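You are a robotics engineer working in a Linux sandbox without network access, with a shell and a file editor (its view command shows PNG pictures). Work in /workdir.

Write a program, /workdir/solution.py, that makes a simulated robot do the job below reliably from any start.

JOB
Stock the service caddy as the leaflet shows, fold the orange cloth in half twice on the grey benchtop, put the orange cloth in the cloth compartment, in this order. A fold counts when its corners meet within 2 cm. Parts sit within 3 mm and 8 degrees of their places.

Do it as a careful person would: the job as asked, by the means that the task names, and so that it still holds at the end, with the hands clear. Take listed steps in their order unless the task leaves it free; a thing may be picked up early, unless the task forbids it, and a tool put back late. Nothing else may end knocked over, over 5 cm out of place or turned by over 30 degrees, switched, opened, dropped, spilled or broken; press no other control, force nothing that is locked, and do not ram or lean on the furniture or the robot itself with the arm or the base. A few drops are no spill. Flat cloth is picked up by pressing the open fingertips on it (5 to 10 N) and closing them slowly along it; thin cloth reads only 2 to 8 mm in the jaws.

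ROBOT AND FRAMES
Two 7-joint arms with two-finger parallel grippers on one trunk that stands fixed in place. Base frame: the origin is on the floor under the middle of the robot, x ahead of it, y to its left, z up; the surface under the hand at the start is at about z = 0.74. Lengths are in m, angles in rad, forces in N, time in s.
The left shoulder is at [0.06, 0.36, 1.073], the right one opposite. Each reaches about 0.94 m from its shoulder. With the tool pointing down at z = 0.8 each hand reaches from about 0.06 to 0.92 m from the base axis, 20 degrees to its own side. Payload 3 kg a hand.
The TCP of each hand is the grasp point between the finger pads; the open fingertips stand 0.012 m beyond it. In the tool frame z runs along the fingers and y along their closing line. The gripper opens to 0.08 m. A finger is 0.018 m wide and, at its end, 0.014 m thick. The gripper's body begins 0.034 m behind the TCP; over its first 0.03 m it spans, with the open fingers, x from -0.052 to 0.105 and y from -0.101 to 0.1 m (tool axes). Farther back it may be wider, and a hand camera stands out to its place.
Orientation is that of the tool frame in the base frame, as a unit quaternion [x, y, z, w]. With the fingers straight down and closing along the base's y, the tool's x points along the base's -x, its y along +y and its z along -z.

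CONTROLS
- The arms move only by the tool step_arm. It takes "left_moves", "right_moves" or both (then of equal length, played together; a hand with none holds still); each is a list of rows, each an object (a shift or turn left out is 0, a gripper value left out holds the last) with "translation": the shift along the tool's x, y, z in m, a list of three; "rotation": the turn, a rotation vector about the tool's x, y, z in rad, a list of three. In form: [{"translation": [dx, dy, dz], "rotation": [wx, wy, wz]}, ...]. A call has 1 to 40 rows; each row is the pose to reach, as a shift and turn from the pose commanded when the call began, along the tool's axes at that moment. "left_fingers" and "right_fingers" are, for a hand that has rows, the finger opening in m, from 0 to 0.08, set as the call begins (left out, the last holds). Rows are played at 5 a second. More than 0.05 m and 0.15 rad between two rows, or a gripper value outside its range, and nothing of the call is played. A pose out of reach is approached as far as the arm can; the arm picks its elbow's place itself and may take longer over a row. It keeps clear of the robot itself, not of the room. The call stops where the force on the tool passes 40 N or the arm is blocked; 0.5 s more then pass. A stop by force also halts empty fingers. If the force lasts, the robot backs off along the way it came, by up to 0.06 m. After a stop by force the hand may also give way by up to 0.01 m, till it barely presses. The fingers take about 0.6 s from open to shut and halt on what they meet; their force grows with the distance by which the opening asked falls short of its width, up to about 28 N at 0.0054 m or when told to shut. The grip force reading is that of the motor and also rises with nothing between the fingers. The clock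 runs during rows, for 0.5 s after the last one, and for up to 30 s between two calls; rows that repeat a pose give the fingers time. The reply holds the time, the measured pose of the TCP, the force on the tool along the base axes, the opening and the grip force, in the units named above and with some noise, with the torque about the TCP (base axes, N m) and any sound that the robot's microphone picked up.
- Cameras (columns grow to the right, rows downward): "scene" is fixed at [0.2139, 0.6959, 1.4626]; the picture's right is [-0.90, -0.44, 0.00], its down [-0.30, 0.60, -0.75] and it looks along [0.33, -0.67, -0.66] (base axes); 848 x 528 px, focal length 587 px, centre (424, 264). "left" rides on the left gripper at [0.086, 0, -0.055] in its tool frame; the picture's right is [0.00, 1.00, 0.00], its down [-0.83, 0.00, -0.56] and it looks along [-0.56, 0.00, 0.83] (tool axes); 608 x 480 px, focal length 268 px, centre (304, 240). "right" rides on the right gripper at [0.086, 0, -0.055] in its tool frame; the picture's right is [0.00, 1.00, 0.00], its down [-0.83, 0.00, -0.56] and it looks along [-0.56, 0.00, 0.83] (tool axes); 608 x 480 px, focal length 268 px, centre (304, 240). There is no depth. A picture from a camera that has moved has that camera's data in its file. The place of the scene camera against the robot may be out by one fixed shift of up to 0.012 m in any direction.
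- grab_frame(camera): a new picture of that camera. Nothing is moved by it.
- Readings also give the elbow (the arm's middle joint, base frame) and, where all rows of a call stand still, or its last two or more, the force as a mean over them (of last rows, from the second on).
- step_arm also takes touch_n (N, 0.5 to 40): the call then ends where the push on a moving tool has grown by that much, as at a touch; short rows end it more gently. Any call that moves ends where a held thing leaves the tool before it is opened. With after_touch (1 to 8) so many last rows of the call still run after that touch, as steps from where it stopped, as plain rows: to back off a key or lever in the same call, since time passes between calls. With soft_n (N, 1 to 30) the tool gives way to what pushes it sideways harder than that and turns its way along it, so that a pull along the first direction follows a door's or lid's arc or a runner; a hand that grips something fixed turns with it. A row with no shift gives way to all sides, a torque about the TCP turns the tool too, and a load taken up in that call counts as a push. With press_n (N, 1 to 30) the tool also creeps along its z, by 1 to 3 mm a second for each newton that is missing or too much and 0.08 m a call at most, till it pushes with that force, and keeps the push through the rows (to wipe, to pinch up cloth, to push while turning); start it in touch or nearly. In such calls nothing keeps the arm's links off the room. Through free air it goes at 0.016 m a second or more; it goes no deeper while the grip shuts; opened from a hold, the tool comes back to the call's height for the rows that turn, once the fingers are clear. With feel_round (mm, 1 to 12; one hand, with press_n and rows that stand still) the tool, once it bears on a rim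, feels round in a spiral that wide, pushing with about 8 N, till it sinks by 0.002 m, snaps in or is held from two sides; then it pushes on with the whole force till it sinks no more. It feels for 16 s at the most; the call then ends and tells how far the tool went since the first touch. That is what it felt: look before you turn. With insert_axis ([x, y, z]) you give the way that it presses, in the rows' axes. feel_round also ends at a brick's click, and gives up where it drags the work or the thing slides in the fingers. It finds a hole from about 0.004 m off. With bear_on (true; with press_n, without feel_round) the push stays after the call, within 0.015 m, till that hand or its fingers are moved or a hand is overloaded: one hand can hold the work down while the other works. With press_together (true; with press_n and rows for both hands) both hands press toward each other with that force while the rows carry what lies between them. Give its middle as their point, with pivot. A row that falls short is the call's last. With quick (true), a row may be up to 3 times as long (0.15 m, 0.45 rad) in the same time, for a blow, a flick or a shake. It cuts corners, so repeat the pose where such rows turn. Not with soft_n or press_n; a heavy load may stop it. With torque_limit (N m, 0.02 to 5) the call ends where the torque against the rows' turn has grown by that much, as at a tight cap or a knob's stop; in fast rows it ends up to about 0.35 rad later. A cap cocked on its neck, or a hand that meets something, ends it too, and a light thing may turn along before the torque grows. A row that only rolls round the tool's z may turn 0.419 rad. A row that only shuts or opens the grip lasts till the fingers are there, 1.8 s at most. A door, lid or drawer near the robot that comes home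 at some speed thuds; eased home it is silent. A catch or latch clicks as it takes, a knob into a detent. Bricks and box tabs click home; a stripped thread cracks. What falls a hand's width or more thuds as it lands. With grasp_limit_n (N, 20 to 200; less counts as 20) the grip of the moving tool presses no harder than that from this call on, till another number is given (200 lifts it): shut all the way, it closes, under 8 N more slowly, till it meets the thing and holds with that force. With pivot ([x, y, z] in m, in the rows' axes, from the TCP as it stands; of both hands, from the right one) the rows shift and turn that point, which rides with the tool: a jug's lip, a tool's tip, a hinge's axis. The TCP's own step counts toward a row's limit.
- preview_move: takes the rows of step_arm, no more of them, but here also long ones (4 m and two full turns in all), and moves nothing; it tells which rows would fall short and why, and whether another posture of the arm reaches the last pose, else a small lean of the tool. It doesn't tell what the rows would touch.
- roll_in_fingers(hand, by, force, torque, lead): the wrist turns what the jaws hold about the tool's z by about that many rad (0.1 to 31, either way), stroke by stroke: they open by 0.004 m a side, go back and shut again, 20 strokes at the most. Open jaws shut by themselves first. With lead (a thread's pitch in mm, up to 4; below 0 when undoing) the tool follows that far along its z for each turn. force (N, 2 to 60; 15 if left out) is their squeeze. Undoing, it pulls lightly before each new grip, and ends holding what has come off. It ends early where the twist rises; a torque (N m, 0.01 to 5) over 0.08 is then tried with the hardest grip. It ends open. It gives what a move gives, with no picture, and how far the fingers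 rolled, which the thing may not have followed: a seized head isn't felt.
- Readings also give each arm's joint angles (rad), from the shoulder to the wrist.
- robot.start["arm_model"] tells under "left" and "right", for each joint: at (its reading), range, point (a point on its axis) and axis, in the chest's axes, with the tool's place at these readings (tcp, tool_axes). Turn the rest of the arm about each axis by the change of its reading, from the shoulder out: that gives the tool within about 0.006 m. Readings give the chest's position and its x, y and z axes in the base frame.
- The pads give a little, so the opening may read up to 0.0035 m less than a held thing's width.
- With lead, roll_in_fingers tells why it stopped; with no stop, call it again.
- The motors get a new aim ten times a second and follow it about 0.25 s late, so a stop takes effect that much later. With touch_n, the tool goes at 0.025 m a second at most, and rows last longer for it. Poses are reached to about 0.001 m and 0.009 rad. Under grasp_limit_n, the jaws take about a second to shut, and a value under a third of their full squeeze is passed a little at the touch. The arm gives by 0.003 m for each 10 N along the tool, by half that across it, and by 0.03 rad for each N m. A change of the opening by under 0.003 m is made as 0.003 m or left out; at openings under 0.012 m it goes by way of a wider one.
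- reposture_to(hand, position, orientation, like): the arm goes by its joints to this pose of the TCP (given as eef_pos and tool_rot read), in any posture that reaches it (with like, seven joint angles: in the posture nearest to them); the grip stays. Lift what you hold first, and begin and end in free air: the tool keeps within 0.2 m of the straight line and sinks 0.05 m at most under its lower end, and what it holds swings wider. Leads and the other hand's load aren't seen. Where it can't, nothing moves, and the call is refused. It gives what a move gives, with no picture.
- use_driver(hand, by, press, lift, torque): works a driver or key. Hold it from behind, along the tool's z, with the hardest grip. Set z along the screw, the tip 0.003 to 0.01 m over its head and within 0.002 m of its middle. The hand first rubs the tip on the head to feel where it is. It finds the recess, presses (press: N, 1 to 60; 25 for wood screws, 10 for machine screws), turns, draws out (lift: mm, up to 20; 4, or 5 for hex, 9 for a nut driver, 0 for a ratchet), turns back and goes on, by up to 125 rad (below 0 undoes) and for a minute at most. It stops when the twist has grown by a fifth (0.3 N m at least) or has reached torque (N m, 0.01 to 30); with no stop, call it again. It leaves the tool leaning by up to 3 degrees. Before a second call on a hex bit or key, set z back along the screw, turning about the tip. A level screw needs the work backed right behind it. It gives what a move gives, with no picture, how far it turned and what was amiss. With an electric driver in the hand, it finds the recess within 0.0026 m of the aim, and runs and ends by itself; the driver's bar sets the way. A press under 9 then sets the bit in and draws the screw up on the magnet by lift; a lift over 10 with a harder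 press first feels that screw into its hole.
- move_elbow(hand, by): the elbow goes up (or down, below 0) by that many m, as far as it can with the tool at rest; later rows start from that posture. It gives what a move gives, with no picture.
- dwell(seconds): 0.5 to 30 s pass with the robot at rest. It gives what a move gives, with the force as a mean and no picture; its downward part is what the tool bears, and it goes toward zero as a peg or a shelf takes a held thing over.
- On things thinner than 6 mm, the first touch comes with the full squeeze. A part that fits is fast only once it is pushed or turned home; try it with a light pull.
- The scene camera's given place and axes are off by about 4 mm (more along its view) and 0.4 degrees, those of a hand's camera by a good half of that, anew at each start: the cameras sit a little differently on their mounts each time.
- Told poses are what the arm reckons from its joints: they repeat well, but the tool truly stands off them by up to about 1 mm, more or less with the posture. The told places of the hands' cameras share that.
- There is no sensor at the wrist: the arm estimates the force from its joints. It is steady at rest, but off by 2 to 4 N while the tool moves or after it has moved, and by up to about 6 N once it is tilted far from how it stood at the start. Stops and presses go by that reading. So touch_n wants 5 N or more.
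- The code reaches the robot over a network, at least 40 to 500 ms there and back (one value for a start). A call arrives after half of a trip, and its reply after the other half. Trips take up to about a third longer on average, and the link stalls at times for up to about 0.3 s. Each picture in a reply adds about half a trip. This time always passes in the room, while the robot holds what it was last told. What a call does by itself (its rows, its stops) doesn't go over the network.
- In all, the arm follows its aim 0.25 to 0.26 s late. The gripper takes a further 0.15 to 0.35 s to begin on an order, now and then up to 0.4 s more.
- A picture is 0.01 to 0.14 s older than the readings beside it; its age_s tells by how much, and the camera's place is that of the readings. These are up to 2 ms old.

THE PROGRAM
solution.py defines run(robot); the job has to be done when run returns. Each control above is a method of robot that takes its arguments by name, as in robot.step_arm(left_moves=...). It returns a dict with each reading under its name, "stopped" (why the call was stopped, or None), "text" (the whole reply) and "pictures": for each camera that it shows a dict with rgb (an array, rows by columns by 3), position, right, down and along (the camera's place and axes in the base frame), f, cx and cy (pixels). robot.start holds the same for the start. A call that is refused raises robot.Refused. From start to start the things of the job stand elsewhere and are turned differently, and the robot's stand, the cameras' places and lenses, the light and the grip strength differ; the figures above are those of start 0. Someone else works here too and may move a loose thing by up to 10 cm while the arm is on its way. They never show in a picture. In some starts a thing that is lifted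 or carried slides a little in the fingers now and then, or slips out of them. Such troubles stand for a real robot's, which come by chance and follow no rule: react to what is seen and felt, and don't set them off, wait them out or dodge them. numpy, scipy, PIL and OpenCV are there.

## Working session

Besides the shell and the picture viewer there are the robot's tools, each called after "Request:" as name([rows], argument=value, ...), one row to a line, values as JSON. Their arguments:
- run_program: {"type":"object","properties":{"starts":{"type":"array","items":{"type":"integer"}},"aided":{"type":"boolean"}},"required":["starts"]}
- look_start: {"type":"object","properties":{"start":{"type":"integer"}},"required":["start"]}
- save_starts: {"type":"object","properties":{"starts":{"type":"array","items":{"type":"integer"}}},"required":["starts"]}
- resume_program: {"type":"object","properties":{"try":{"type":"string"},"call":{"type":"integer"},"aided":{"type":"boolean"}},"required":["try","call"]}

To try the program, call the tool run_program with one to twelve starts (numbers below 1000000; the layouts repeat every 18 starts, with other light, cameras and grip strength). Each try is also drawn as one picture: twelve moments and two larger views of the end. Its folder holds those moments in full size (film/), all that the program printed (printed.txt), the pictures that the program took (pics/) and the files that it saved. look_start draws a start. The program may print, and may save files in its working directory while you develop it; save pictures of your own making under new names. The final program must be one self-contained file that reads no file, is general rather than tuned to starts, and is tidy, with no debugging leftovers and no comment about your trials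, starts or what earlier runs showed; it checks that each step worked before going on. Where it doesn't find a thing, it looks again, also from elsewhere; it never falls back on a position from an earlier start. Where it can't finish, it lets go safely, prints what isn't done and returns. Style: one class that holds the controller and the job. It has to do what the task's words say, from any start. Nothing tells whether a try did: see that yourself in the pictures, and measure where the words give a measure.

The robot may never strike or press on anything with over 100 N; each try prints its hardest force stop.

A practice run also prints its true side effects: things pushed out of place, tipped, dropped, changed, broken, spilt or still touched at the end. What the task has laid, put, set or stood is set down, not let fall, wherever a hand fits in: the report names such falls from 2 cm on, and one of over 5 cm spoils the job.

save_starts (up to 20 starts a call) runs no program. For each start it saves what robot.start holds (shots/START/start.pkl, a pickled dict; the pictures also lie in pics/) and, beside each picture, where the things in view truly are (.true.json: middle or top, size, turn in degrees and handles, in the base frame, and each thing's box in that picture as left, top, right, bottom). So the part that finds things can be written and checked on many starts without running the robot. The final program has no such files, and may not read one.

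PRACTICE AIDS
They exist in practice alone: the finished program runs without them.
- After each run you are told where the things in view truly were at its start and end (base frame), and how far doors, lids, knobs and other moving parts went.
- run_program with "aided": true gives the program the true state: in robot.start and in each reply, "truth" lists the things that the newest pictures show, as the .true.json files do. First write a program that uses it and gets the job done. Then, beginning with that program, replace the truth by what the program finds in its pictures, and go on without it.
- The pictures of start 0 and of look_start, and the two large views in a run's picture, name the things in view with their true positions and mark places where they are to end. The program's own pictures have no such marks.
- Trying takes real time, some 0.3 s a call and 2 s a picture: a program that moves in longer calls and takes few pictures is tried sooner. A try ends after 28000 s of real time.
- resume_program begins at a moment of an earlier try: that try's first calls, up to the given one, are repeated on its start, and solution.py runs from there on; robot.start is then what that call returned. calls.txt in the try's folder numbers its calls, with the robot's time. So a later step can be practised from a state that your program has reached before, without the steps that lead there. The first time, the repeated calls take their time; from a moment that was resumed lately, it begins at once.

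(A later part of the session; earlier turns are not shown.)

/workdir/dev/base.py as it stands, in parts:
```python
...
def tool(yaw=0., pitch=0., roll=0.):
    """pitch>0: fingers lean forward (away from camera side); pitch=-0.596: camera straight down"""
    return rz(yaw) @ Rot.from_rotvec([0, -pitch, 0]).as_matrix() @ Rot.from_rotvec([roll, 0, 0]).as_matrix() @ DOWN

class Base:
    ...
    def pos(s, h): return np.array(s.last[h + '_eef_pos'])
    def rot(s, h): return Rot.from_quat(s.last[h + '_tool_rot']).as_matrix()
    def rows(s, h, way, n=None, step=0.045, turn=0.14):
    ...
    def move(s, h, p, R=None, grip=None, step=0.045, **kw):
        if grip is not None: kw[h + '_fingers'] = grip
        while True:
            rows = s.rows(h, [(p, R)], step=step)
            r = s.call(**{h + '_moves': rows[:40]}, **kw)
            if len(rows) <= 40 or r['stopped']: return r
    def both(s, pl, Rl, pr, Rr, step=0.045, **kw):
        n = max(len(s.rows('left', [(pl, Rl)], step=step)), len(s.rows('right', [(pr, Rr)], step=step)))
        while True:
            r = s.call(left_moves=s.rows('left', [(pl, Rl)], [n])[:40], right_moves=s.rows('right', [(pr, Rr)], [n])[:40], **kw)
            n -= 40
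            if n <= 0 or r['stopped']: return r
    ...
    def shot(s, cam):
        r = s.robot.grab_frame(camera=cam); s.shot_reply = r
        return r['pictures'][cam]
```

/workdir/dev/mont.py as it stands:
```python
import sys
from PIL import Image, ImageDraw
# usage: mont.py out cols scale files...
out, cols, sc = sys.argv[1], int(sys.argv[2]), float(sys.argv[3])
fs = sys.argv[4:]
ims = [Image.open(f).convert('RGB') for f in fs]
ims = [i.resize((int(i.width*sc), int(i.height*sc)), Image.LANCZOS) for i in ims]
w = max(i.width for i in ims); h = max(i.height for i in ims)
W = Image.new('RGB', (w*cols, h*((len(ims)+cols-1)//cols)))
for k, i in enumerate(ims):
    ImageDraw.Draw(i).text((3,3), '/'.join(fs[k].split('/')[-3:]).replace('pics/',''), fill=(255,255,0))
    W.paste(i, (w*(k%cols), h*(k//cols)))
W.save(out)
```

Request:
run_program(starts=[0,1,3,4,6,7], aided=true)

```text
start 0: the program ran to its end; ended at 28 s after 18 calls; force stops 0; side effects: wiper is still touched; picture: runs/004_start0/film.png
truly, at the start (base frame, m): white cleaner bottle middle [0.739, 0.281, 0.776], turned -87.0 degrees; black battery pack middle [0.481, 0.226, 0.769], turned -85.0 degrees; green screw tube middle [0.579, 0.274, 0.769], turned -154.0 degrees; brown oil bottle middle [0.428, 0.224, 0.77], turned -32.0 degrees; yellow grease pot middle [0.646, 0.203, 0.76], turned 83.0 degrees; purple fuse box middle [0.45, 0.021, 0.76], turned -17.0 degrees; blue servo tester middle [0.528, 0.068, 0.767], turned 132.0 degrees; red horn box middle [0.642, 0.092, 0.761], turned 133.0 degrees; orange cloth middle [0.563, -0.093, 0.757], its own corners [[0.652, -0.069, 0.741], [0.584, -0.129, 0.74], [0.512, -0.116, 0.777], [0.596, -0.027, 0.746]], 22%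 lying open; grey benchtop top [0.642, -0.075, 0.74], turned -90.0 degrees; cloth compartment top [0.496, -0.353, 0.744], turned -90.0 degrees; service caddy middle [0.555, -0.353, 0.752], turned -90.0 degrees; service caddy leaflet middle [0.8, -0.012, 0.873], turned -92.0 degrees
truly, at the end (base frame, m): white cleaner bottle middle [0.739, 0.281, 0.776], turned -87.0 degrees; black battery pack middle [0.481, 0.226, 0.769], turned -85.0 degrees; green screw tube middle [0.579, 0.274, 0.769], turned -154.0 degrees; brown oil bottle middle [0.428, 0.224, 0.77], turned -32.0 degrees; yellow grease pot middle [0.646, 0.203, 0.76], turned 83.0 degrees; purple fuse box middle [0.45, 0.021, 0.76], turned -17.0 degrees; blue servo tester middle [0.528, 0.068, 0.767], turned 132.0 degrees; red horn box middle [0.642, 0.092, 0.761], turned 133.0 degrees; orange cloth middle [0.483, -0.102, 1.058], its own corners [[0.494, -0.057, 1.249], [0.46, -0.086, 1.008], [0.496, -0.125, 0.87], [0.513, -0.083, 0.979]], 11% lying open; grey benchtop top [0.642, -0.075, 0.74], turned -90.0 degrees; cloth compartment top [0.496, -0.353, 0.744], turned -90.0 degrees; service caddy leaflet middle [0.8, -0.012, 0.873], turned -92.0 degrees
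wall 1798198187.7069087
3 2.6 ([[0.652, -0.069, 0.741], [0.584, -0.129, 0.74], [0.512, -0.116, 0.777], [0.596, -0.027, 0.746]], 0.22)
0 [ 0.652 -0.069  0.741] 0.2633976325455003
STOP stopped in row 1 (right hand): the force on the tool changed by as much as was asked; the commanded pose now lies on the row's line, as far along as the tool got
[0.6413, -0.0716, 0.7535] [-0.1, -1.6, 0.5] 8.4
[0.6414, -0.0714, 0.7535] [-0.5, -2.0, 7.4] 0.002 11.6
22 11.6 ([[0.66, -0.066, 0.753], [0.584, -0.129, 0.74], [0.513, -0.115, 0.775], [0.604, -0.038, 0.745]], 0.21)
47 19.1 ([[0.498, -0.091, 1.249], [0.513, -0.057, 1.008], [0.458, -0.024, 0.87], [0.464, -0.074, 0.978]], 0.11)
53 21.7 ([[0.508, -0.08, 1.249], [0.487, -0.04, 1.009], [0.438, -0.073, 0.87], [0.481, -0.092, 0.978]], 0.11)
60 24.3 ([[0.506, -0.065, 1.249], [0.46, -0.056, 1.009], [0.46, -0.117, 0.87], [0.496, -0.093, 0.978]], 0.1)
67 26.9 ([[0.494, -0.057, 1.25], [0.458, -0.089, 1.008], [0.505, -0.129, 0.871], [0.51, -0.081, 0.978]], 0.1)
0.002 1798198256.890815

start 1: the program ran to its end; ended at 22 s after 18 calls; force stops 0; side effects: wiper is still touched; picture: runs/004_start1/film.png
truly, at the start (base frame, m): white cleaner bottle middle [0.459, 0.33, 0.776], turned 22.0 degrees; black battery pack middle [0.608, 0.089, 0.769], turned -7.0 degrees; green screw tube middle [0.844, 0.235, 0.769], turned 165.0 degrees; brown oil bottle middle [0.642, 0.3, 0.77], turned 80.0 degrees; yellow grease pot middle [0.79, 0.235, 0.76], turned -88.0 degrees; purple fuse box middle [0.491, 0.055, 0.76], turned -73.0 degrees; blue servo tester middle [0.677, 0.07, 0.767], turned -146.0 degrees; red horn box middle [0.649, 0.13, 0.761], turned -15.0 degrees; orange cloth middle [0.601, -0.024, 0.759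], its own corners [[0.705, -0.006, 0.743], [0.648, -0.066, 0.741], [0.545, -0.014, 0.741], [0.658, 0.035, 0.756]], 24% lying open; grey benchtop top [0.693, -0.075, 0.74], turned -90.0 degrees; cloth compartment top [0.546, -0.353, 0.744], turned -90.0 degrees; service caddy middle [0.605, -0.353, 0.752], turned -90.0 degrees; service caddy leaflet middle [0.879, -0.039, 0.873], turned -91.0 degrees
truly, at the end (base frame, m): white cleaner bottle middle [0.459, 0.33, 0.776], turned 22.0 degrees; green screw tube middle [0.844, 0.235, 0.769], turned 165.0 degrees; brown oil bottle middle [0.642, 0.3, 0.77], turned 80.0 degrees; yellow grease pot middle [0.79, 0.235, 0.76], turned -88.0 degrees; purple fuse box middle [0.491, 0.055, 0.76], turned -73.0 degrees; blue servo tester middle [0.678, 0.071, 0.767], turned -146.0 degrees; red horn box middle [0.649, 0.13, 0.761], turned -15.0 degrees; orange cloth middle [0.537, -0.1, 1.064], its own corners [[0.544, -0.06, 1.232], [0.553, -0.05, 0.996], [0.513, -0.103, 0.876], [0.562, -0.131, 1.01]], 10% lying open; grey benchtop top [0.693, -0.075, 0.74], turned -90.0 degrees; cloth compartment top [0.546, -0.353, 0.744], turned -90.0 degrees
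wall 1798198189.2074575
3 1.8 ([[0.705, -0.006, 0.743], [0.648, -0.066, 0.741], [0.545, -0.014, 0.741], [0.658, 0.035, 0.756]], 0.24)
0 [ 0.705 -0.006  0.743] 0.1713791263895077
STOP stopped in row 1 (right hand): the force on the tool changed by as much as was asked; the commanded pose now lies on the row's line, as far along as the tool got
[0.6932, -0.008, 0.7588] [0.3, -0.8, 0.6] 6.0
[0.6939, -0.0077, 0.7583] [-1.0, -0.9, 7.1] 0.0022 9.0
20 9.0 ([[0.706, -0.005, 0.74], [0.649, -0.065, 0.741], [0.544, -0.014, 0.741], [0.661, 0.025, 0.756]], 0.22)
41 15.2 ([[0.547, -0.087, 1.232], [0.533, -0.104, 0.998], [0.56, -0.047, 0.877], [0.508, -0.029, 1.012]], 0.11)
47 17.3 ([[0.555, -0.079, 1.231], [0.562, -0.098, 0.996], [0.518, -0.041, 0.876], [0.486, -0.082, 1.011]], 0.11)
54 19.4 ([[0.554, -0.068, 1.231], [0.571, -0.07, 0.997], [0.499, -0.08, 0.875], [0.515, -0.128, 1.011]], 0.11)
60 21.5 ([[0.544, -0.06, 1.231], [0.555, -0.05, 0.995], [0.517, -0.108, 0.875], [0.563, -0.131, 1.01]], 0.11)
0.0022 1798198250.6923282

start 3: the program ran to its end; ended at 29 s after 18 calls; force stops 0; side effects: wiper is still touched; picture: runs/004_start3/film.png
truly, at the start (base frame, m): white cleaner bottle middle [0.561, 0.076, 0.776], turned -81.0 degrees; black battery pack middle [0.639, 0.124, 0.769], turned -73.0 degrees; green screw tube middle [0.499, 0.112, 0.769], turned -136.0 degrees; brown oil bottle middle [0.42, 0.155, 0.77], turned 130.0 degrees; yellow grease pot middle [0.674, 0.217, 0.76], turned 134.0 degrees; purple fuse box middle [0.406, 0.246, 0.76], turned 25.0 degrees; red horn box middle [0.558, 0.161, 0.761], turned -144.0 degrees; orange cloth middle [0.413, -0.062, 0.762], its own corners [[0.515, -0.057, 0.741], [0.438, -0.114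, 0.741], [0.381, -0.102, 0.741], [0.415, 0.014, 0.746]], 24% lying open; grey benchtop top [0.593, -0.125, 0.74], turned -90.0 degrees; cloth compartment top [0.446, -0.403, 0.744], turned -90.0 degrees; service caddy middle [0.505, -0.403, 0.752], turned -90.0 degrees; service caddy leaflet middle [0.777, -0.063, 0.873], turned -92.0 degrees
truly, at the end (base frame, m): yellow grease pot middle [0.674, 0.217, 0.76], turned 134.0 degrees; purple fuse box middle [0.406, 0.246, 0.76], turned 25.0 degrees; blue servo tester middle [0.403, -0.012, 0.767], turned 49.0 degrees; orange cloth middle [0.441, -0.157, 1.113], its own corners [[0.443, -0.108, 1.243], [0.459, -0.118, 1.11], [0.441, -0.201, 0.939], [0.458, -0.083, 1.016]], 11% lying open; grey benchtop top [0.593, -0.125, 0.74], turned -90.0 degrees; cloth compartment top [0.446, -0.403, 0.744], turned -90.0 degrees
wall 1798198193.6146445
3 2.5 ([[0.515, -0.057, 0.741], [0.438, -0.114, 0.741], [0.381, -0.102, 0.741], [0.415, 0.014, 0.746]], 0.24)
0 [ 0.515 -0.057  0.741] 0.04898040092372713
STOP stopped in row 1 (right hand): the force on the tool changed by as much as was asked; the commanded pose now lies on the row's line, as far along as the tool got
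[0.5036, -0.0576, 0.7534] [0.8, 0.5, -1.9] 7.2
[0.5039, -0.0559, 0.753] [-1.2, 4.4, 7.5] 0.0035 14.3
35 14.3 ([[0.519, -0.054, 0.746], [0.437, -0.115, 0.741], [0.381, -0.102, 0.741], [0.409, 0.02, 0.741]], 0.23)
58 20.7 ([[0.448, -0.138, 1.243], [0.422, -0.142, 1.109], [0.412, -0.067, 0.942], [0.396, -0.15, 1.022]], 0.13)
65 23.1 ([[0.457, -0.129, 1.244], [0.446, -0.15, 1.109], [0.379, -0.114, 0.942], [0.444, -0.175, 1.021]], 0.13)
73 25.5 ([[0.455, -0.115, 1.243], [0.464, -0.135, 1.109], [0.395, -0.169, 0.94], [0.482, -0.155, 1.019]], 0.13)
80 27.9 ([[0.443, -0.108, 1.243], [0.466, -0.116, 1.108], [0.45, -0.19, 0.941], [0.492, -0.114, 1.019]], 0.12)
0.0032 1798198274.9243665

start 4: the program ran to its end; ended at 23 s after 18 calls; force stops 0; side effects: wiper is still touched; picture: runs/004_start4/film.png
truly, at the start (base frame, m): white cleaner bottle middle [0.388, 0.097, 0.776], turned 80.0 degrees; black battery pack middle [0.663, 0.199, 0.769], turned 95.0 degrees; green screw tube middle [0.312, 0.223, 0.769], turned 31.0 degrees; brown oil bottle middle [0.49, 0.187, 0.77], turned -139.0 degrees; yellow grease pot middle [0.513, 0.105, 0.76], turned -59.0 degrees; purple fuse box middle [0.456, 0.128, 0.76], turned 144.0 degrees; blue servo tester middle [0.264, 0.255, 0.767], turned -75.0 degrees; red horn box middle [0.6, 0.226, 0.761], turned -58.0 degrees; orange cloth middle [0.364, -0.044, 0.758], its own corners [[0.476, -0.007, 0.741], [0.392, -0.078, 0.741], [0.278, -0.062, 0.741], [0.428, -0.013, 0.767]], 25% lying open; grey benchtop top [0.543, -0.125, 0.74], turned -90.0 degrees; cloth compartment top [0.396, -0.403, 0.744], turned -90.0 degrees; service caddy middle [0.455, -0.403, 0.752], turned -90.0 degrees; service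 caddy leaflet middle [0.729, -0.082, 0.873], turned -91.0 degrees
truly, at the end (base frame, m): white cleaner bottle middle [0.388, 0.097, 0.776], turned 80.0 degrees; black battery pack middle [0.663, 0.199, 0.769], turned 95.0 degrees; green screw tube middle [0.312, 0.223, 0.769], turned 31.0 degrees; brown oil bottle middle [0.49, 0.187, 0.77], turned -139.0 degrees; yellow grease pot middle [0.513, 0.105, 0.76], turned -59.0 degrees; purple fuse box middle [0.456, 0.128, 0.76], turned 144.0 degrees; blue servo tester middle [0.264, 0.255, 0.767], turned -75.0 degrees; red horn box middle [0.6, 0.226, 0.761], turned -58.0 degrees; orange cloth middle [0.394, -0.148, 1.042], its own corners [[0.394, -0.114, 1.246], [0.352, -0.131, 0.98], [0.4, -0.196, 0.853], [0.341, -0.163, 0.983]], 10% lying open; grey benchtop top [0.543, -0.125, 0.74], turned -90.0 degrees; cloth compartment top [0.396, -0.403, 0.744], turned -90.0 degrees
wall 1798198187.708624
3 2.9 ([[0.476, -0.007, 0.741], [0.392, -0.078, 0.741], [0.278, -0.062, 0.741], [0.428, -0.013, 0.767]], 0.25)
0 [ 0.476 -0.007  0.741] 0.3190695956723735
STOP stopped in row 1 (right hand): the force on the tool changed by as much as was asked; the commanded pose now lies on the row's line, as far along as the tool got
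[0.4652, -0.0106, 0.7536] [-2.7, 0.6, 2.7] 7.1
[0.4656, -0.0105, 0.7536] [-0.3, -2.4, 6.7] 0.0018 10.0
17 10.0 ([[0.476, -0.007, 0.75], [0.392, -0.078, 0.741], [0.278, -0.062, 0.741], [0.43, -0.015, 0.767]], 0.23)
40 16.6 ([[0.397, -0.134, 1.247], [0.416, -0.124, 0.982], [0.374, -0.047, 0.861], [0.436, -0.096, 0.983]], 0.11)
48 18.9 ([[0.403, -0.128, 1.246], [0.404, -0.102, 0.98], [0.323, -0.102, 0.859], [0.392, -0.07, 0.981]], 0.11)
53 20.9 ([[0.402, -0.119, 1.247], [0.375, -0.094, 0.98], [0.336, -0.168, 0.856], [0.343, -0.091, 0.983]], 0.1)
59 23.0 ([[0.394, -0.114, 1.246], [0.351, -0.126, 0.98], [0.4, -0.197, 0.853], [0.336, -0.157, 0.983]], 0.1)
0.0018 1798198248.1621256

start 6: the program ran to its end; ended at 27 s after 18 calls; force stops 0; side effects: wiper is still touched; picture: runs/004_start6/film.png
truly, at the start (base frame, m): white cleaner bottle middle [0.643, -0.035, 0.776], turned 77.0 degrees; black battery pack middle [0.466, 0.134, 0.769], turned 58.0 degrees; green screw tube middle [0.551, 0.044, 0.769], turned -47.0 degrees; brown oil bottle middle [0.506, 0.009, 0.77], turned -7.0 degrees; yellow grease pot middle [0.687, 0.175, 0.76], turned 49.0 degrees; purple fuse box middle [0.628, 0.077, 0.76], turned -109.0 degrees; blue servo tester middle [0.448, -0.029, 0.767], turned -96.0 degrees; red horn box middle [0.581, 0.217, 0.761], turned 116.0 degrees; orange cloth middle [0.523, -0.14, 0.76], its own corners [[0.621, -0.098, 0.746], [0.566, -0.176, 0.741], [0.461, -0.163, 0.748], [0.514, -0.081, 0.743]], 22% lying open; grey benchtop top [0.643, -0.125, 0.74], turned -90.0 degrees; cloth compartment top [0.496, -0.403, 0.744], turned -90.0 degrees; service caddy middle [0.555, -0.403, 0.752], turned -90.0 degrees; service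 caddy leaflet middle [0.828, -0.075, 0.873], turned -89.0 degrees; teal t-shirt middle [0.555, -0.771, 0.779], its own corners (two of the hem, then the upper outer ends) [[0.551, -0.851, 0.746], [0.533, -0.776, 0.745], [0.654, -0.754, 0.745], [0.482, -0.832, 0.747]], the middle of its top edge [0.608, -0.679, 0.746], 17% lying open; white basket middle [0.565, -0.78, 0.78], turned 0.0 degrees
truly, at the end (base frame, m): white cleaner bottle middle [0.643, -0.035, 0.776], turned 77.0 degrees; black battery pack middle [0.466, 0.134, 0.769], turned 58.0 degrees; green screw tube middle [0.551, 0.044, 0.769], turned -47.0 degrees; brown oil bottle middle [0.506, 0.009, 0.77], turned -7.0 degrees; yellow grease pot middle [0.687, 0.175, 0.76], turned 49.0 degrees; blue servo tester middle [0.448, -0.029, 0.767], turned -96.0 degrees; red horn box middle [0.581, 0.217, 0.761], turned 116.0 degrees; orange cloth middle [0.493, -0.151, 1.068], its own corners [[0.494, -0.114, 1.242], [0.464, -0.129, 1.002], [0.488, -0.183, 0.879], [0.531, -0.125, 1.015]], 12% lying open; grey benchtop top [0.643, -0.125, 0.74], turned -90.0 degrees; cloth compartment top [0.496, -0.403, 0.744], turned -90.0 degrees
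wall 1798198188.8145716
3 2.5 ([[0.621, -0.098, 0.746], [0.566, -0.176, 0.741], [0.461, -0.163, 0.748], [0.514, -0.081, 0.743]], 0.22)
0 [ 0.621 -0.098  0.746] 0.4048917862850836
STOP stopped in row 1 (right hand): the force on the tool changed by as much as was asked; the commanded pose now lies on the row's line, as far along as the tool got
[0.6111, -0.103, 0.7525] [0.8, 0.6, 0.8] 7.8
[0.6111, -0.103, 0.7524] [-1.8, -0.7, 7.5] 0.0018 11.2
21 11.2 ([[0.62, -0.099, 0.744], [0.566, -0.176, 0.741], [0.463, -0.163, 0.746], [0.515, -0.081, 0.743]], 0.2)
43 17.9 ([[0.497, -0.135, 1.242], [0.519, -0.1, 1.006], [0.465, -0.069, 0.882], [0.474, -0.146, 1.014]], 0.12)
50 20.5 ([[0.504, -0.129, 1.241], [0.489, -0.089, 1.004], [0.433, -0.111, 0.88], [0.494, -0.159, 1.014]], 0.12)
59 23.1 ([[0.502, -0.119, 1.242], [0.461, -0.108, 1.003], [0.445, -0.164, 0.879], [0.519, -0.146, 1.014]], 0.12)
66 25.8 ([[0.494, -0.114, 1.242], [0.462, -0.132, 1.002], [0.485, -0.186, 0.879], [0.529, -0.122, 1.015]], 0.12)
0.0018 1798198257.1468542

start 7: the program ran to its end; ended at 21 s after 18 calls; force stops 0; side effects: wiper is still touched; picture: runs/004_start7/film.png
truly, at the start (base frame, m): white cleaner bottle middle [0.544, 0.141, 0.776], turned 91.0 degrees; black battery pack middle [0.34, 0.174, 0.769], turned 34.0 degrees; green screw tube middle [0.463, 0.168, 0.769], turned 12.0 degrees; brown oil bottle middle [0.491, 0.241, 0.77], turned 160.0 degrees; yellow grease pot middle [0.566, 0.256, 0.76], turned 63.0 degrees; purple fuse box middle [0.63, 0.268, 0.76], turned 173.0 degrees; blue servo tester middle [0.597, 0.03, 0.767], turned 50.0 degrees; red horn box middle [0.483, 0.051, 0.761], turned 25.0 degrees; orange cloth middle [0.487, -0.084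, 0.757], its own corners [[0.58, -0.037, 0.741], [0.505, -0.125, 0.741], [0.444, -0.105, 0.77], [0.529, 0.005, 0.741]], 23% lying open; grey benchtop top [0.592, -0.075, 0.74], turned -90.0 degrees; cloth compartment top [0.446, -0.353, 0.744], turned -90.0 degrees; service caddy middle [0.505, -0.353, 0.752], turned -90.0 degrees; service caddy leaflet middle [0.742, -0.017, 0.873], turned -89.0 degrees
truly, at the end (base frame, m): white cleaner bottle middle [0.544, 0.141, 0.776], turned 91.0 degrees; black battery pack middle [0.34, 0.174, 0.769], turned 34.0 degrees; green screw tube middle [0.463, 0.168, 0.769], turned 12.0 degrees; brown oil bottle middle [0.491, 0.241, 0.77], turned 160.0 degrees; yellow grease pot middle [0.566, 0.256, 0.76], turned 63.0 degrees; purple fuse box middle [0.63, 0.268, 0.76], turned 173.0 degrees; blue servo tester middle [0.597, 0.03, 0.767], turned 50.0 degrees; red horn box middle [0.483, 0.051, 0.761], turned 25.0 degrees; orange cloth middle [0.44, -0.1, 1.041], its own corners [[0.443, -0.067, 1.247], [0.477, -0.049, 0.984], [0.405, -0.118, 0.853], [0.406, -0.062, 0.979]], 12% lying open; grey benchtop top [0.592, -0.075, 0.74], turned -90.0 degrees; cloth compartment top [0.446, -0.353, 0.744], turned -90.0 degrees; service caddy leaflet middle [0.742, -0.017, 0.873], turned -89.0 degrees
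wall 1798198190.6653185
3 1.8 ([[0.58, -0.037, 0.741], [0.505, -0.125, 0.741], [0.444, -0.105, 0.77], [0.529, 0.005, 0.741]], 0.23)
0 [ 0.58  -0.037  0.741] 0.4679394281428175
STOP stopped in row 1 (right hand): the force on the tool changed by as much as was asked; the commanded pose now lies on the row's line, as far along as the tool got
[0.5696, -0.0424, 0.7543] [-0.4, -1.6, -1.0] 6.0
[0.5705, -0.042, 0.7543] [-2.0, -1.9, 6.8] 0.002 9.0
16 9.0 ([[0.578, -0.038, 0.751], [0.504, -0.125, 0.741], [0.445, -0.104, 0.771], [0.531, 0.005, 0.741]], 0.22)
39 14.7 ([[0.444, -0.082, 1.247], [0.376, -0.083, 0.985], [0.474, -0.044, 0.855], [0.449, -0.1, 0.978]], 0.12)
46 16.7 ([[0.45, -0.077, 1.247], [0.445, -0.126, 0.985], [0.419, -0.03, 0.853], [0.455, -0.046, 0.978]], 0.11)
51 18.7 ([[0.449, -0.07, 1.247], [0.485, -0.092, 0.985], [0.388, -0.069, 0.854], [0.432, -0.039, 0.979]], 0.12)
57 20.8 ([[0.443, -0.067, 1.247], [0.479, -0.049, 0.984], [0.404, -0.117, 0.854], [0.407, -0.06, 0.979]], 0.11)
0.002 1798198249.0478506
```

```bash
cd /workdir; ls runs; grep -h wall runs/*/printed.txt
```

```text
002_start0
003_start0
004_start0
004_start1
004_start3
004_start4
004_start6
004_start7
wall 1798198187.7069087
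wall 1798198189.2074575
wall 1798198193.6146445
wall 1798198187.708624
wall 1798198188.8145716
wall 1798198190.6653185
```

```bash
cd /workdir; python3 -c "
from PIL import Image
import glob
W=Image.new('RGB',(200*8,340*3))
for j,s in enumerate([0,1,3,4,6,7]):
    fs=sorted(glob.glob(f'runs/004_start{s}/pics/*_left.png'))[1:5]
    for k,f in enumerate(fs):
        W.paste(Image.open(f).rotate(180).crop((204,45,404,385)),(200*(k+4*(j%2)),340*(j//2)))
W.save('/tmp/a.png')
W=Image.new('RGB',(400*3,380*2))
for j,s in enumerate([0,1,3,4,6,7]):
    f=sorted(glob.glob(f'runs/004_start{s}/pics/*_right.png'))[1]
    W.paste(Image.open(f).rotate(180).crop((154,100,454,385)).resize((400,380)),(400*(j%3),380*(j//3)))
W.save('/tmp/b.png')
"
```

```text
(no output)
```

View /tmp/a.png

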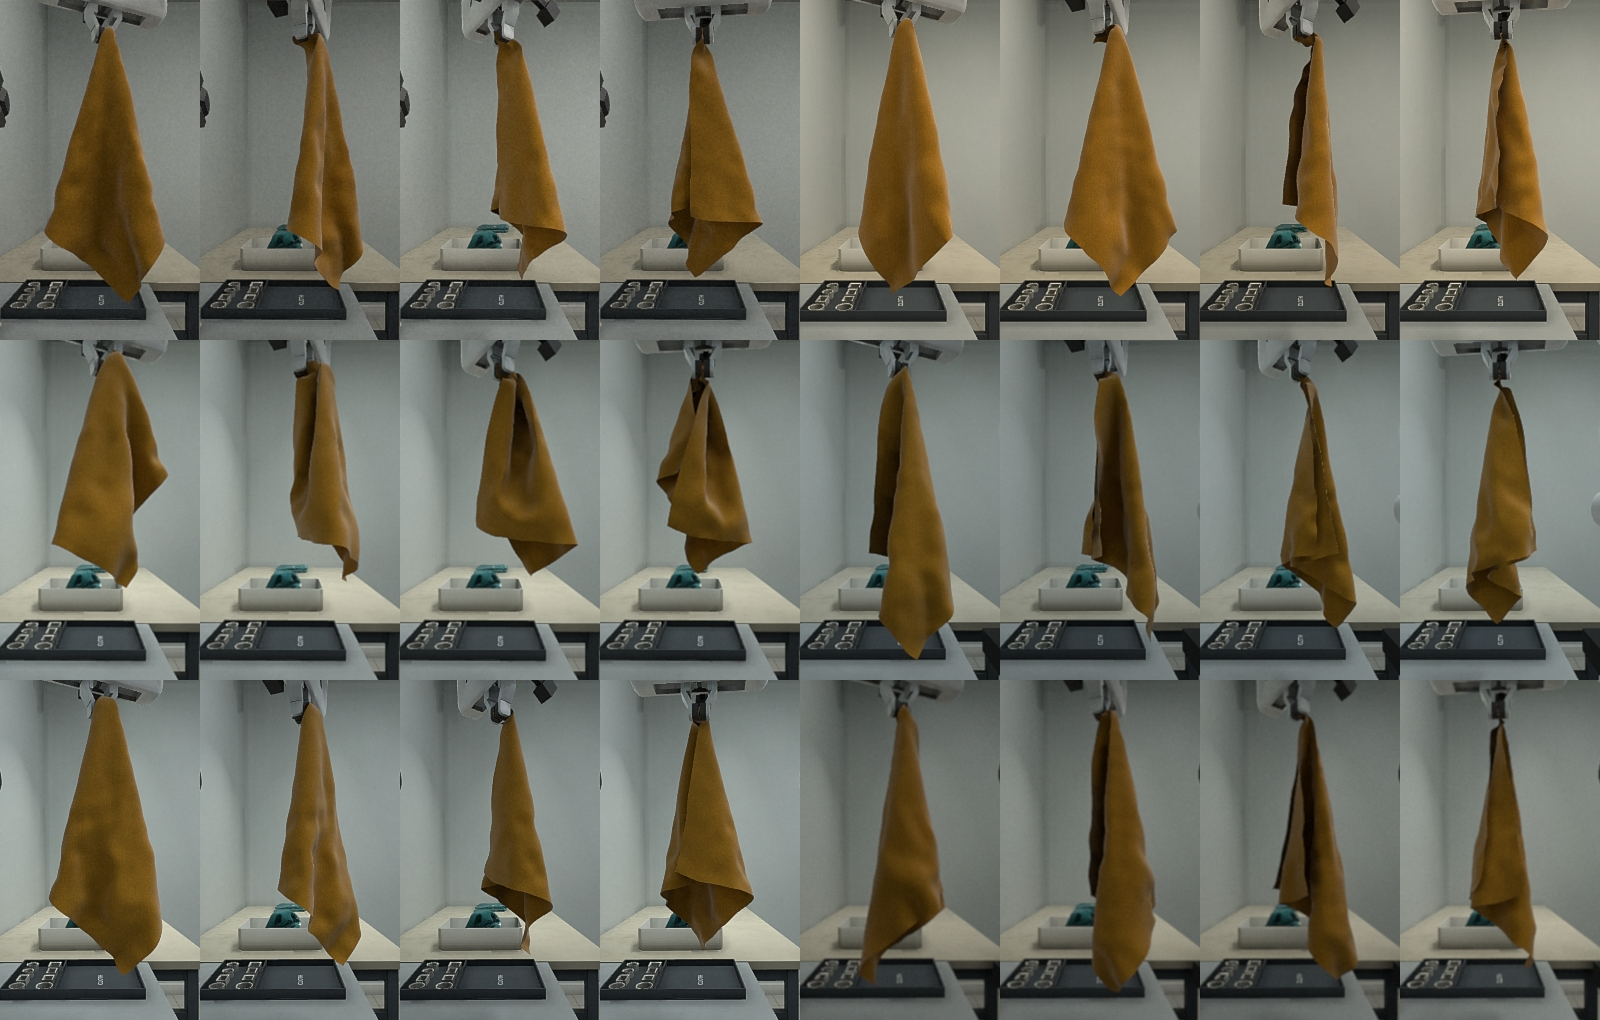

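View /tmp/b.png

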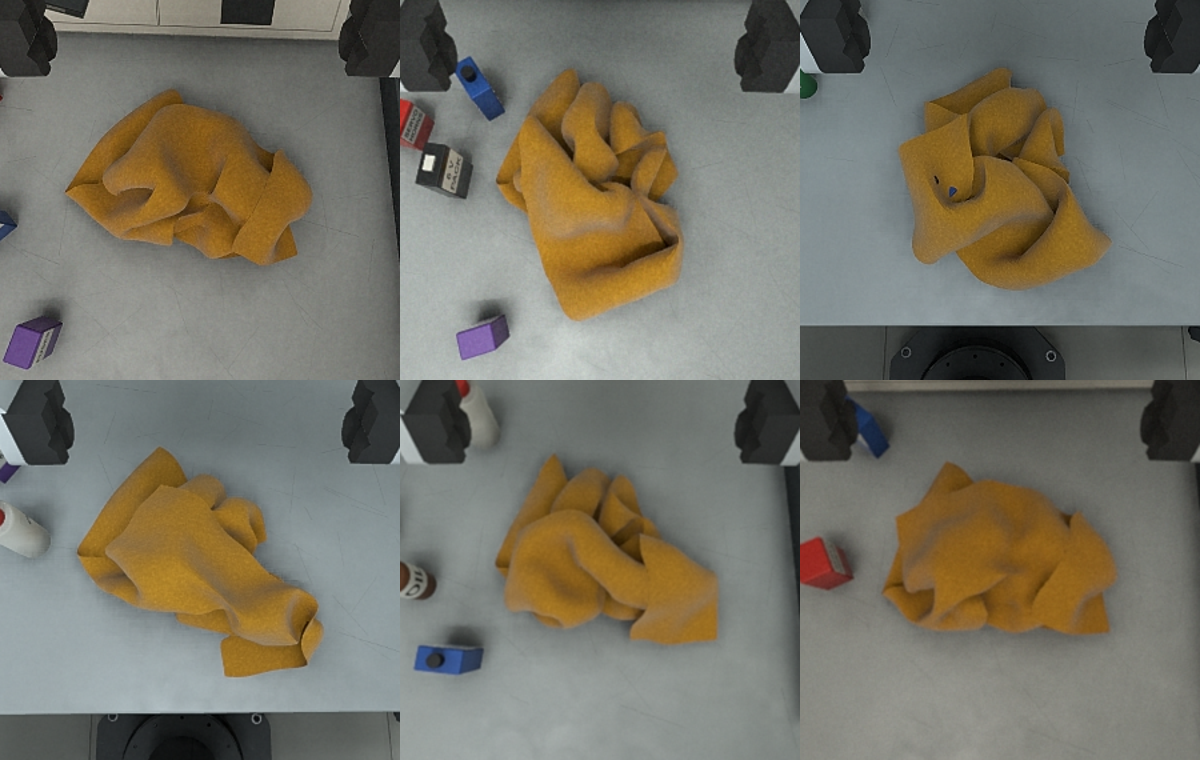

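```bash
cd /workdir
cat > solution.py <<'EOF'
import sys, os, time, pickle
sys.path.insert(0, '/workdir/dev')
from base import *
def run(robot):
    b = Base(robot)
    T={x['name'].split()[0]:x for x in robot.start['truth']}
    out={}
    def look(h,name,target,dist,yaw,pitch,off=0.2):
        R=tool(yaw,pitch); a=0.596+off
        d=R@np.array([-np.sin(a-2*off),0,np.cos(a-2*off)])
        p=np.array(target)-d*dist-R@np.array([0.086,0,-0.055])
        b.move(h,p,R); pic=b.shot(h); out[name]=(pic,b.pos(h),b.rot(h),b.last[h+'_grip_width'])
    for i,(yaw,pitch,d) in enumerate([(0,-0.4,0.3),(0,-0.4,0.17),(0,0.3,0.17),(1.57,0.3,0.18),(1.57,-0.3,0.18),(-1.3,-0.2,0.2),(2.6,-0.3,0.2)]):
        look('right',f'caddy{i}',[0.65,-0.353,0.76],d,yaw,pitch)
        b.move('right',b.pos('right')+[0,0,0.03])
    b.move('right',[0.5,-0.4,1.0],tool())
    look('right','leafR',[0.8,-0.2,0.85],0.3,1.57,0.7,0.1)
    b.move('right',[0.45,-0.4,1.1],tool())
    for n,yaw in (('white',-0.3),('green',0),('yellow',-0.5),('red',-0.5),('blue',-0.3),('purple',-0.5),('black',-0.8),('brown',-0.8)):
        c=np.array(T[n]['centre'])
        b.move('left',[c[0]-0.03,c[1],0.92],tool(yaw,0))
        look('left',n+'0',c,0.16,yaw,0.3,0.1)
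        look('left',n+'1',c,0.17,yaw,-0.3,0.2)
        b.move('left',b.pos('left')+[0,0,0.05])
    b.move('left',[0.5,0.3,1.1],tool())
    b.move('left',[0.7,0.4,1.0],tool(-1.57,0.7)); out['leafL']=(b.shot('left'),)
    b.move('left',[0.5,0.3,1.1],tool())
    b.both([0.45,0.05,1.05],tool(-1.57,0.97),[0.45,-0.2,1.05],tool(1.57),right_fingers=0.03)
    out['hand0']=(b.shot('left'),b.pos('right'),b.rot('right'),0.03); out['f30']=(b.shot('right'),b.pos('right'),b.rot('right'),0.03)
    b.move('right',[0.45,-0.2,1.05],tool(0),grip=0); out['hand1']=(b.shot('left'),b.pos('right'),b.rot('right'),0.0); out['f0']=(b.shot('right'),b.pos('right'),b.rot('right'),0)
    r=robot.preview_move(right_moves=b.rows('right',[([0.9,0.2,0.8],None)],[3])); print(r)
    pickle.dump(out,open('/workdir/dev/geo.pkl','wb'))
EOF
```

```text
(no output)
```

Request:
run_program(starts=[0], aided=true)

```text
start 0: the program ran to its end; ended at 119 s after 84 calls; force stops 0; side effects: none; picture: runs/005_start0/film.png
truly, at the start (base frame, m): white cleaner bottle middle [0.739, 0.281, 0.776], turned -87.0 degrees; black battery pack middle [0.481, 0.226, 0.769], turned -85.0 degrees; green screw tube middle [0.579, 0.274, 0.769], turned -154.0 degrees; brown oil bottle middle [0.428, 0.224, 0.77], turned -32.0 degrees; yellow grease pot middle [0.646, 0.203, 0.76], turned 83.0 degrees; purple fuse box middle [0.45, 0.021, 0.76], turned -17.0 degrees; blue servo tester middle [0.528, 0.068, 0.767], turned 132.0 degrees; red horn box middle [0.642, 0.092, 0.761], turned 133.0 degrees; orange cloth middle [0.563, -0.093, 0.757], its own corners [[0.652, -0.069, 0.741], [0.584, -0.129, 0.74], [0.512, -0.116, 0.777], [0.596, -0.027, 0.746]], 22% lying open; grey benchtop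 top [0.642, -0.075, 0.74], turned -90.0 degrees; cloth compartment top [0.496, -0.353, 0.744], turned -90.0 degrees; service caddy middle [0.555, -0.353, 0.752], turned -90.0 degrees; service caddy leaflet middle [0.8, -0.012, 0.873], turned -92.0 degrees
truly, at the end (base frame, m): white cleaner bottle middle [0.739, 0.281, 0.776], turned -87.0 degrees; black battery pack middle [0.481, 0.226, 0.769], turned -85.0 degrees; green screw tube middle [0.579, 0.274, 0.769], turned -154.0 degrees; yellow grease pot middle [0.646, 0.203, 0.76], turned 83.0 degrees; purple fuse box middle [0.45, 0.021, 0.76], turned -17.0 degrees; blue servo tester middle [0.528, 0.068, 0.767], turned 132.0 degrees; red horn box middle [0.642, 0.092, 0.761], turned 133.0 degrees; orange cloth middle [0.563, -0.093, 0.757], its own corners [[0.652, -0.069, 0.741], [0.584, -0.129, 0.74], [0.512, -0.116, 0.777], [0.596, -0.027, 0.746]], 22% lying open; grey benchtop top [0.642, -0.075, 0.74], turned -90.0 degrees; cloth compartment top [0.496, -0.353, 0.744], turned -90.0 degrees; service caddy middle [0.555, -0.353, 0.752], turned -90.0 degrees; service caddy leaflet middle [0.8, -0.012, 0.873], turned -92.0 degrees
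truly, parts that move: door lever turns from 0 (shut) to 40 (open) degrees: -0 at the start, -0 to -0 on the way, -0 at the end
{'stopped': None, 'text': 'right hand would fall short: row 2, 3 (row 2: joint 1 at its end (1 is at the shoulder); short by 0.099 m and 0.0 rad; no clear posture reaches the last pose from here)', 'right hand would fall short': 'row 2, 3 (row 2: joint 1 at its end (1 is at the shoulder); short by 0.099 m and 0.0 rad; no clear posture reaches the last pose from here)', 'truth': [{'name': 'white cleaner bottle', 'centre': [0.739, 0.281, 0.776], 'size': [0.028, 0.028, 0.072], 'yaw': -87.0, 'tilt': 0, 'foot_top_z': [0.74, 0.812]}, {'name': 'black battery pack', 'centre': [0.481, 0.226, 0.769], 'size': [0.03, 0.016, 0.059], 'yaw': -85.0, 'tilt': 0, 'foot_top_z': [0.74, 0.799]}, {'name': 'green screw tube', 'centre': [0.579, 0.274, 0.769], 'size': [0.022, 0.022, 0.058], 'yaw': -154.0, 'tilt': 0, 'foot_top_z': [0.74, 0.798]}, {'name': 'brown oil bottle', 'centre': [0.428, 0.224, 0.77], 'size': [0.025, 0.025, 0.06], 'yaw': -32.0, 'tilt': 0, 'foot_top_z': [0.74, 0.8]}, {'name': 'yellow grease pot', 'centre': [0.646, 0.203, 0.76], 'size': [0.031, 0.031, 0.04], 'yaw': 83.0, 'tilt': 0, 'foot_top_z': [0.74, 0.78]}, {'name': 'purple fuse box', 'centre': [0.45, 0.021, 0.76], 'size': [0.024, 0.018, 0.04], 'yaw': -17.0, 'tilt': 0, 'foot_top_z': [0.74, 0.78]}, {'name': 'blue servo tester', 'centre': [0.528, 0.068, 0.767], 'size': [0.032, 0.017, 0.054], 'yaw': 132.0, 'tilt': 0, 'foot_top_z': [0.74, 0.794]}, {'name': 'red horn box', 'centre': [0.642, 0.092, 0.761], 'size': [0.028, 0.024, 0.042], 'yaw': 133.0, 'tilt': 0, 'foot_top_z': [0.74, 0.782]}, {'name': 'orange cloth', 'centre': [0.563, -0.093, 0.757], 'corners': [[0.503, -0.148, 0.753], [0.557, -0.18, 0.758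], [0.652, -0.069, 0.741], [0.558, 0.013, 0.747]], 'top_z': 0.796, 'own_corners': [[0.652, -0.069, 0.741], [0.584, -0.129, 0.74], [0.512, -0.116, 0.777], [0.596, -0.027, 0.746]], 'lies_open': 0.22}, {'name': 'grey benchtop', 'top': [0.642, -0.075, 0.74], 'size': [0.82, 0.565], 'yaw': -90.0}, {'name': 'cloth compartment', 'top': [0.496, -0.353, 0.744], 'size': [0.192, 0.19], 'yaw': -90.0}, {'name': 'service caddy', 'centre': [0.555, -0.353, 0.752], 'size': [0.2, 0.316, 0.024], 'yaw': -90.0, 'tilt': 0, 'foot_top_z': [0.74, 0.764]}, {'name': 'service caddy leaflet', 'centre': [0.8, -0.012, 0.873], 'size': [0.42, 0.193, 0.265], 'yaw': -92.0, 'tilt': 0, 'foot_top_z': [0.74, 1.005]}], 'pictures': {}}
```

```bash
cd /workdir; cat > dev/g1.py <<'EOF'
import pickle, numpy as np, cv2
from PIL import Image
G=pickle.load(open('dev/geo.pkl','rb'))
def proj(p,X):
    d=np.array(X)-p['position']; z=d@p['along']
    return np.stack([p['cx']+p['f']*(d@p['right'])/z,p['cy']+p['f']*(d@p['down'])/z],-1)
C=dict(white=[0.739,0.281,0.776],black=[0.481,0.226,0.769],green=[0.579,0.274,0.769],brown=[0.428,0.224,0.77],yellow=[0.646,0.203,0.76],purple=[0.45,0.021,0.76],blue=[0.528,0.068,0.767],red=[0.642,0.092,0.761])
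if __name__=='__main__':
    W=Image.new('RGB',(200*8,600))
    for i,n in enumerate(C):
        for j in range(2):
            p=G[n+str(j)][0]; u,v=proj(p,C[n]).astype(int)
            W.paste(Image.fromarray(p['rgb']).crop((u-45,v-68,u+45,v+67)).rotate(180).resize((200,300),Image.LANCZOS),(200*i,300*j))
    W.save('/tmp/a.png')
    W=Image.new('RGB',(608*3,960))
    for i,n in enumerate(['leafL','leafR','caddy3','hand0','hand1','f30']):
        W.paste(Image.fromarray(G[n][0]['rgb']).rotate(180),(608*(i%3),480*(i//3)))
    W.save('/tmp/b.png')
EOF
python3 dev/g1.py
```

```text
(no output)
```

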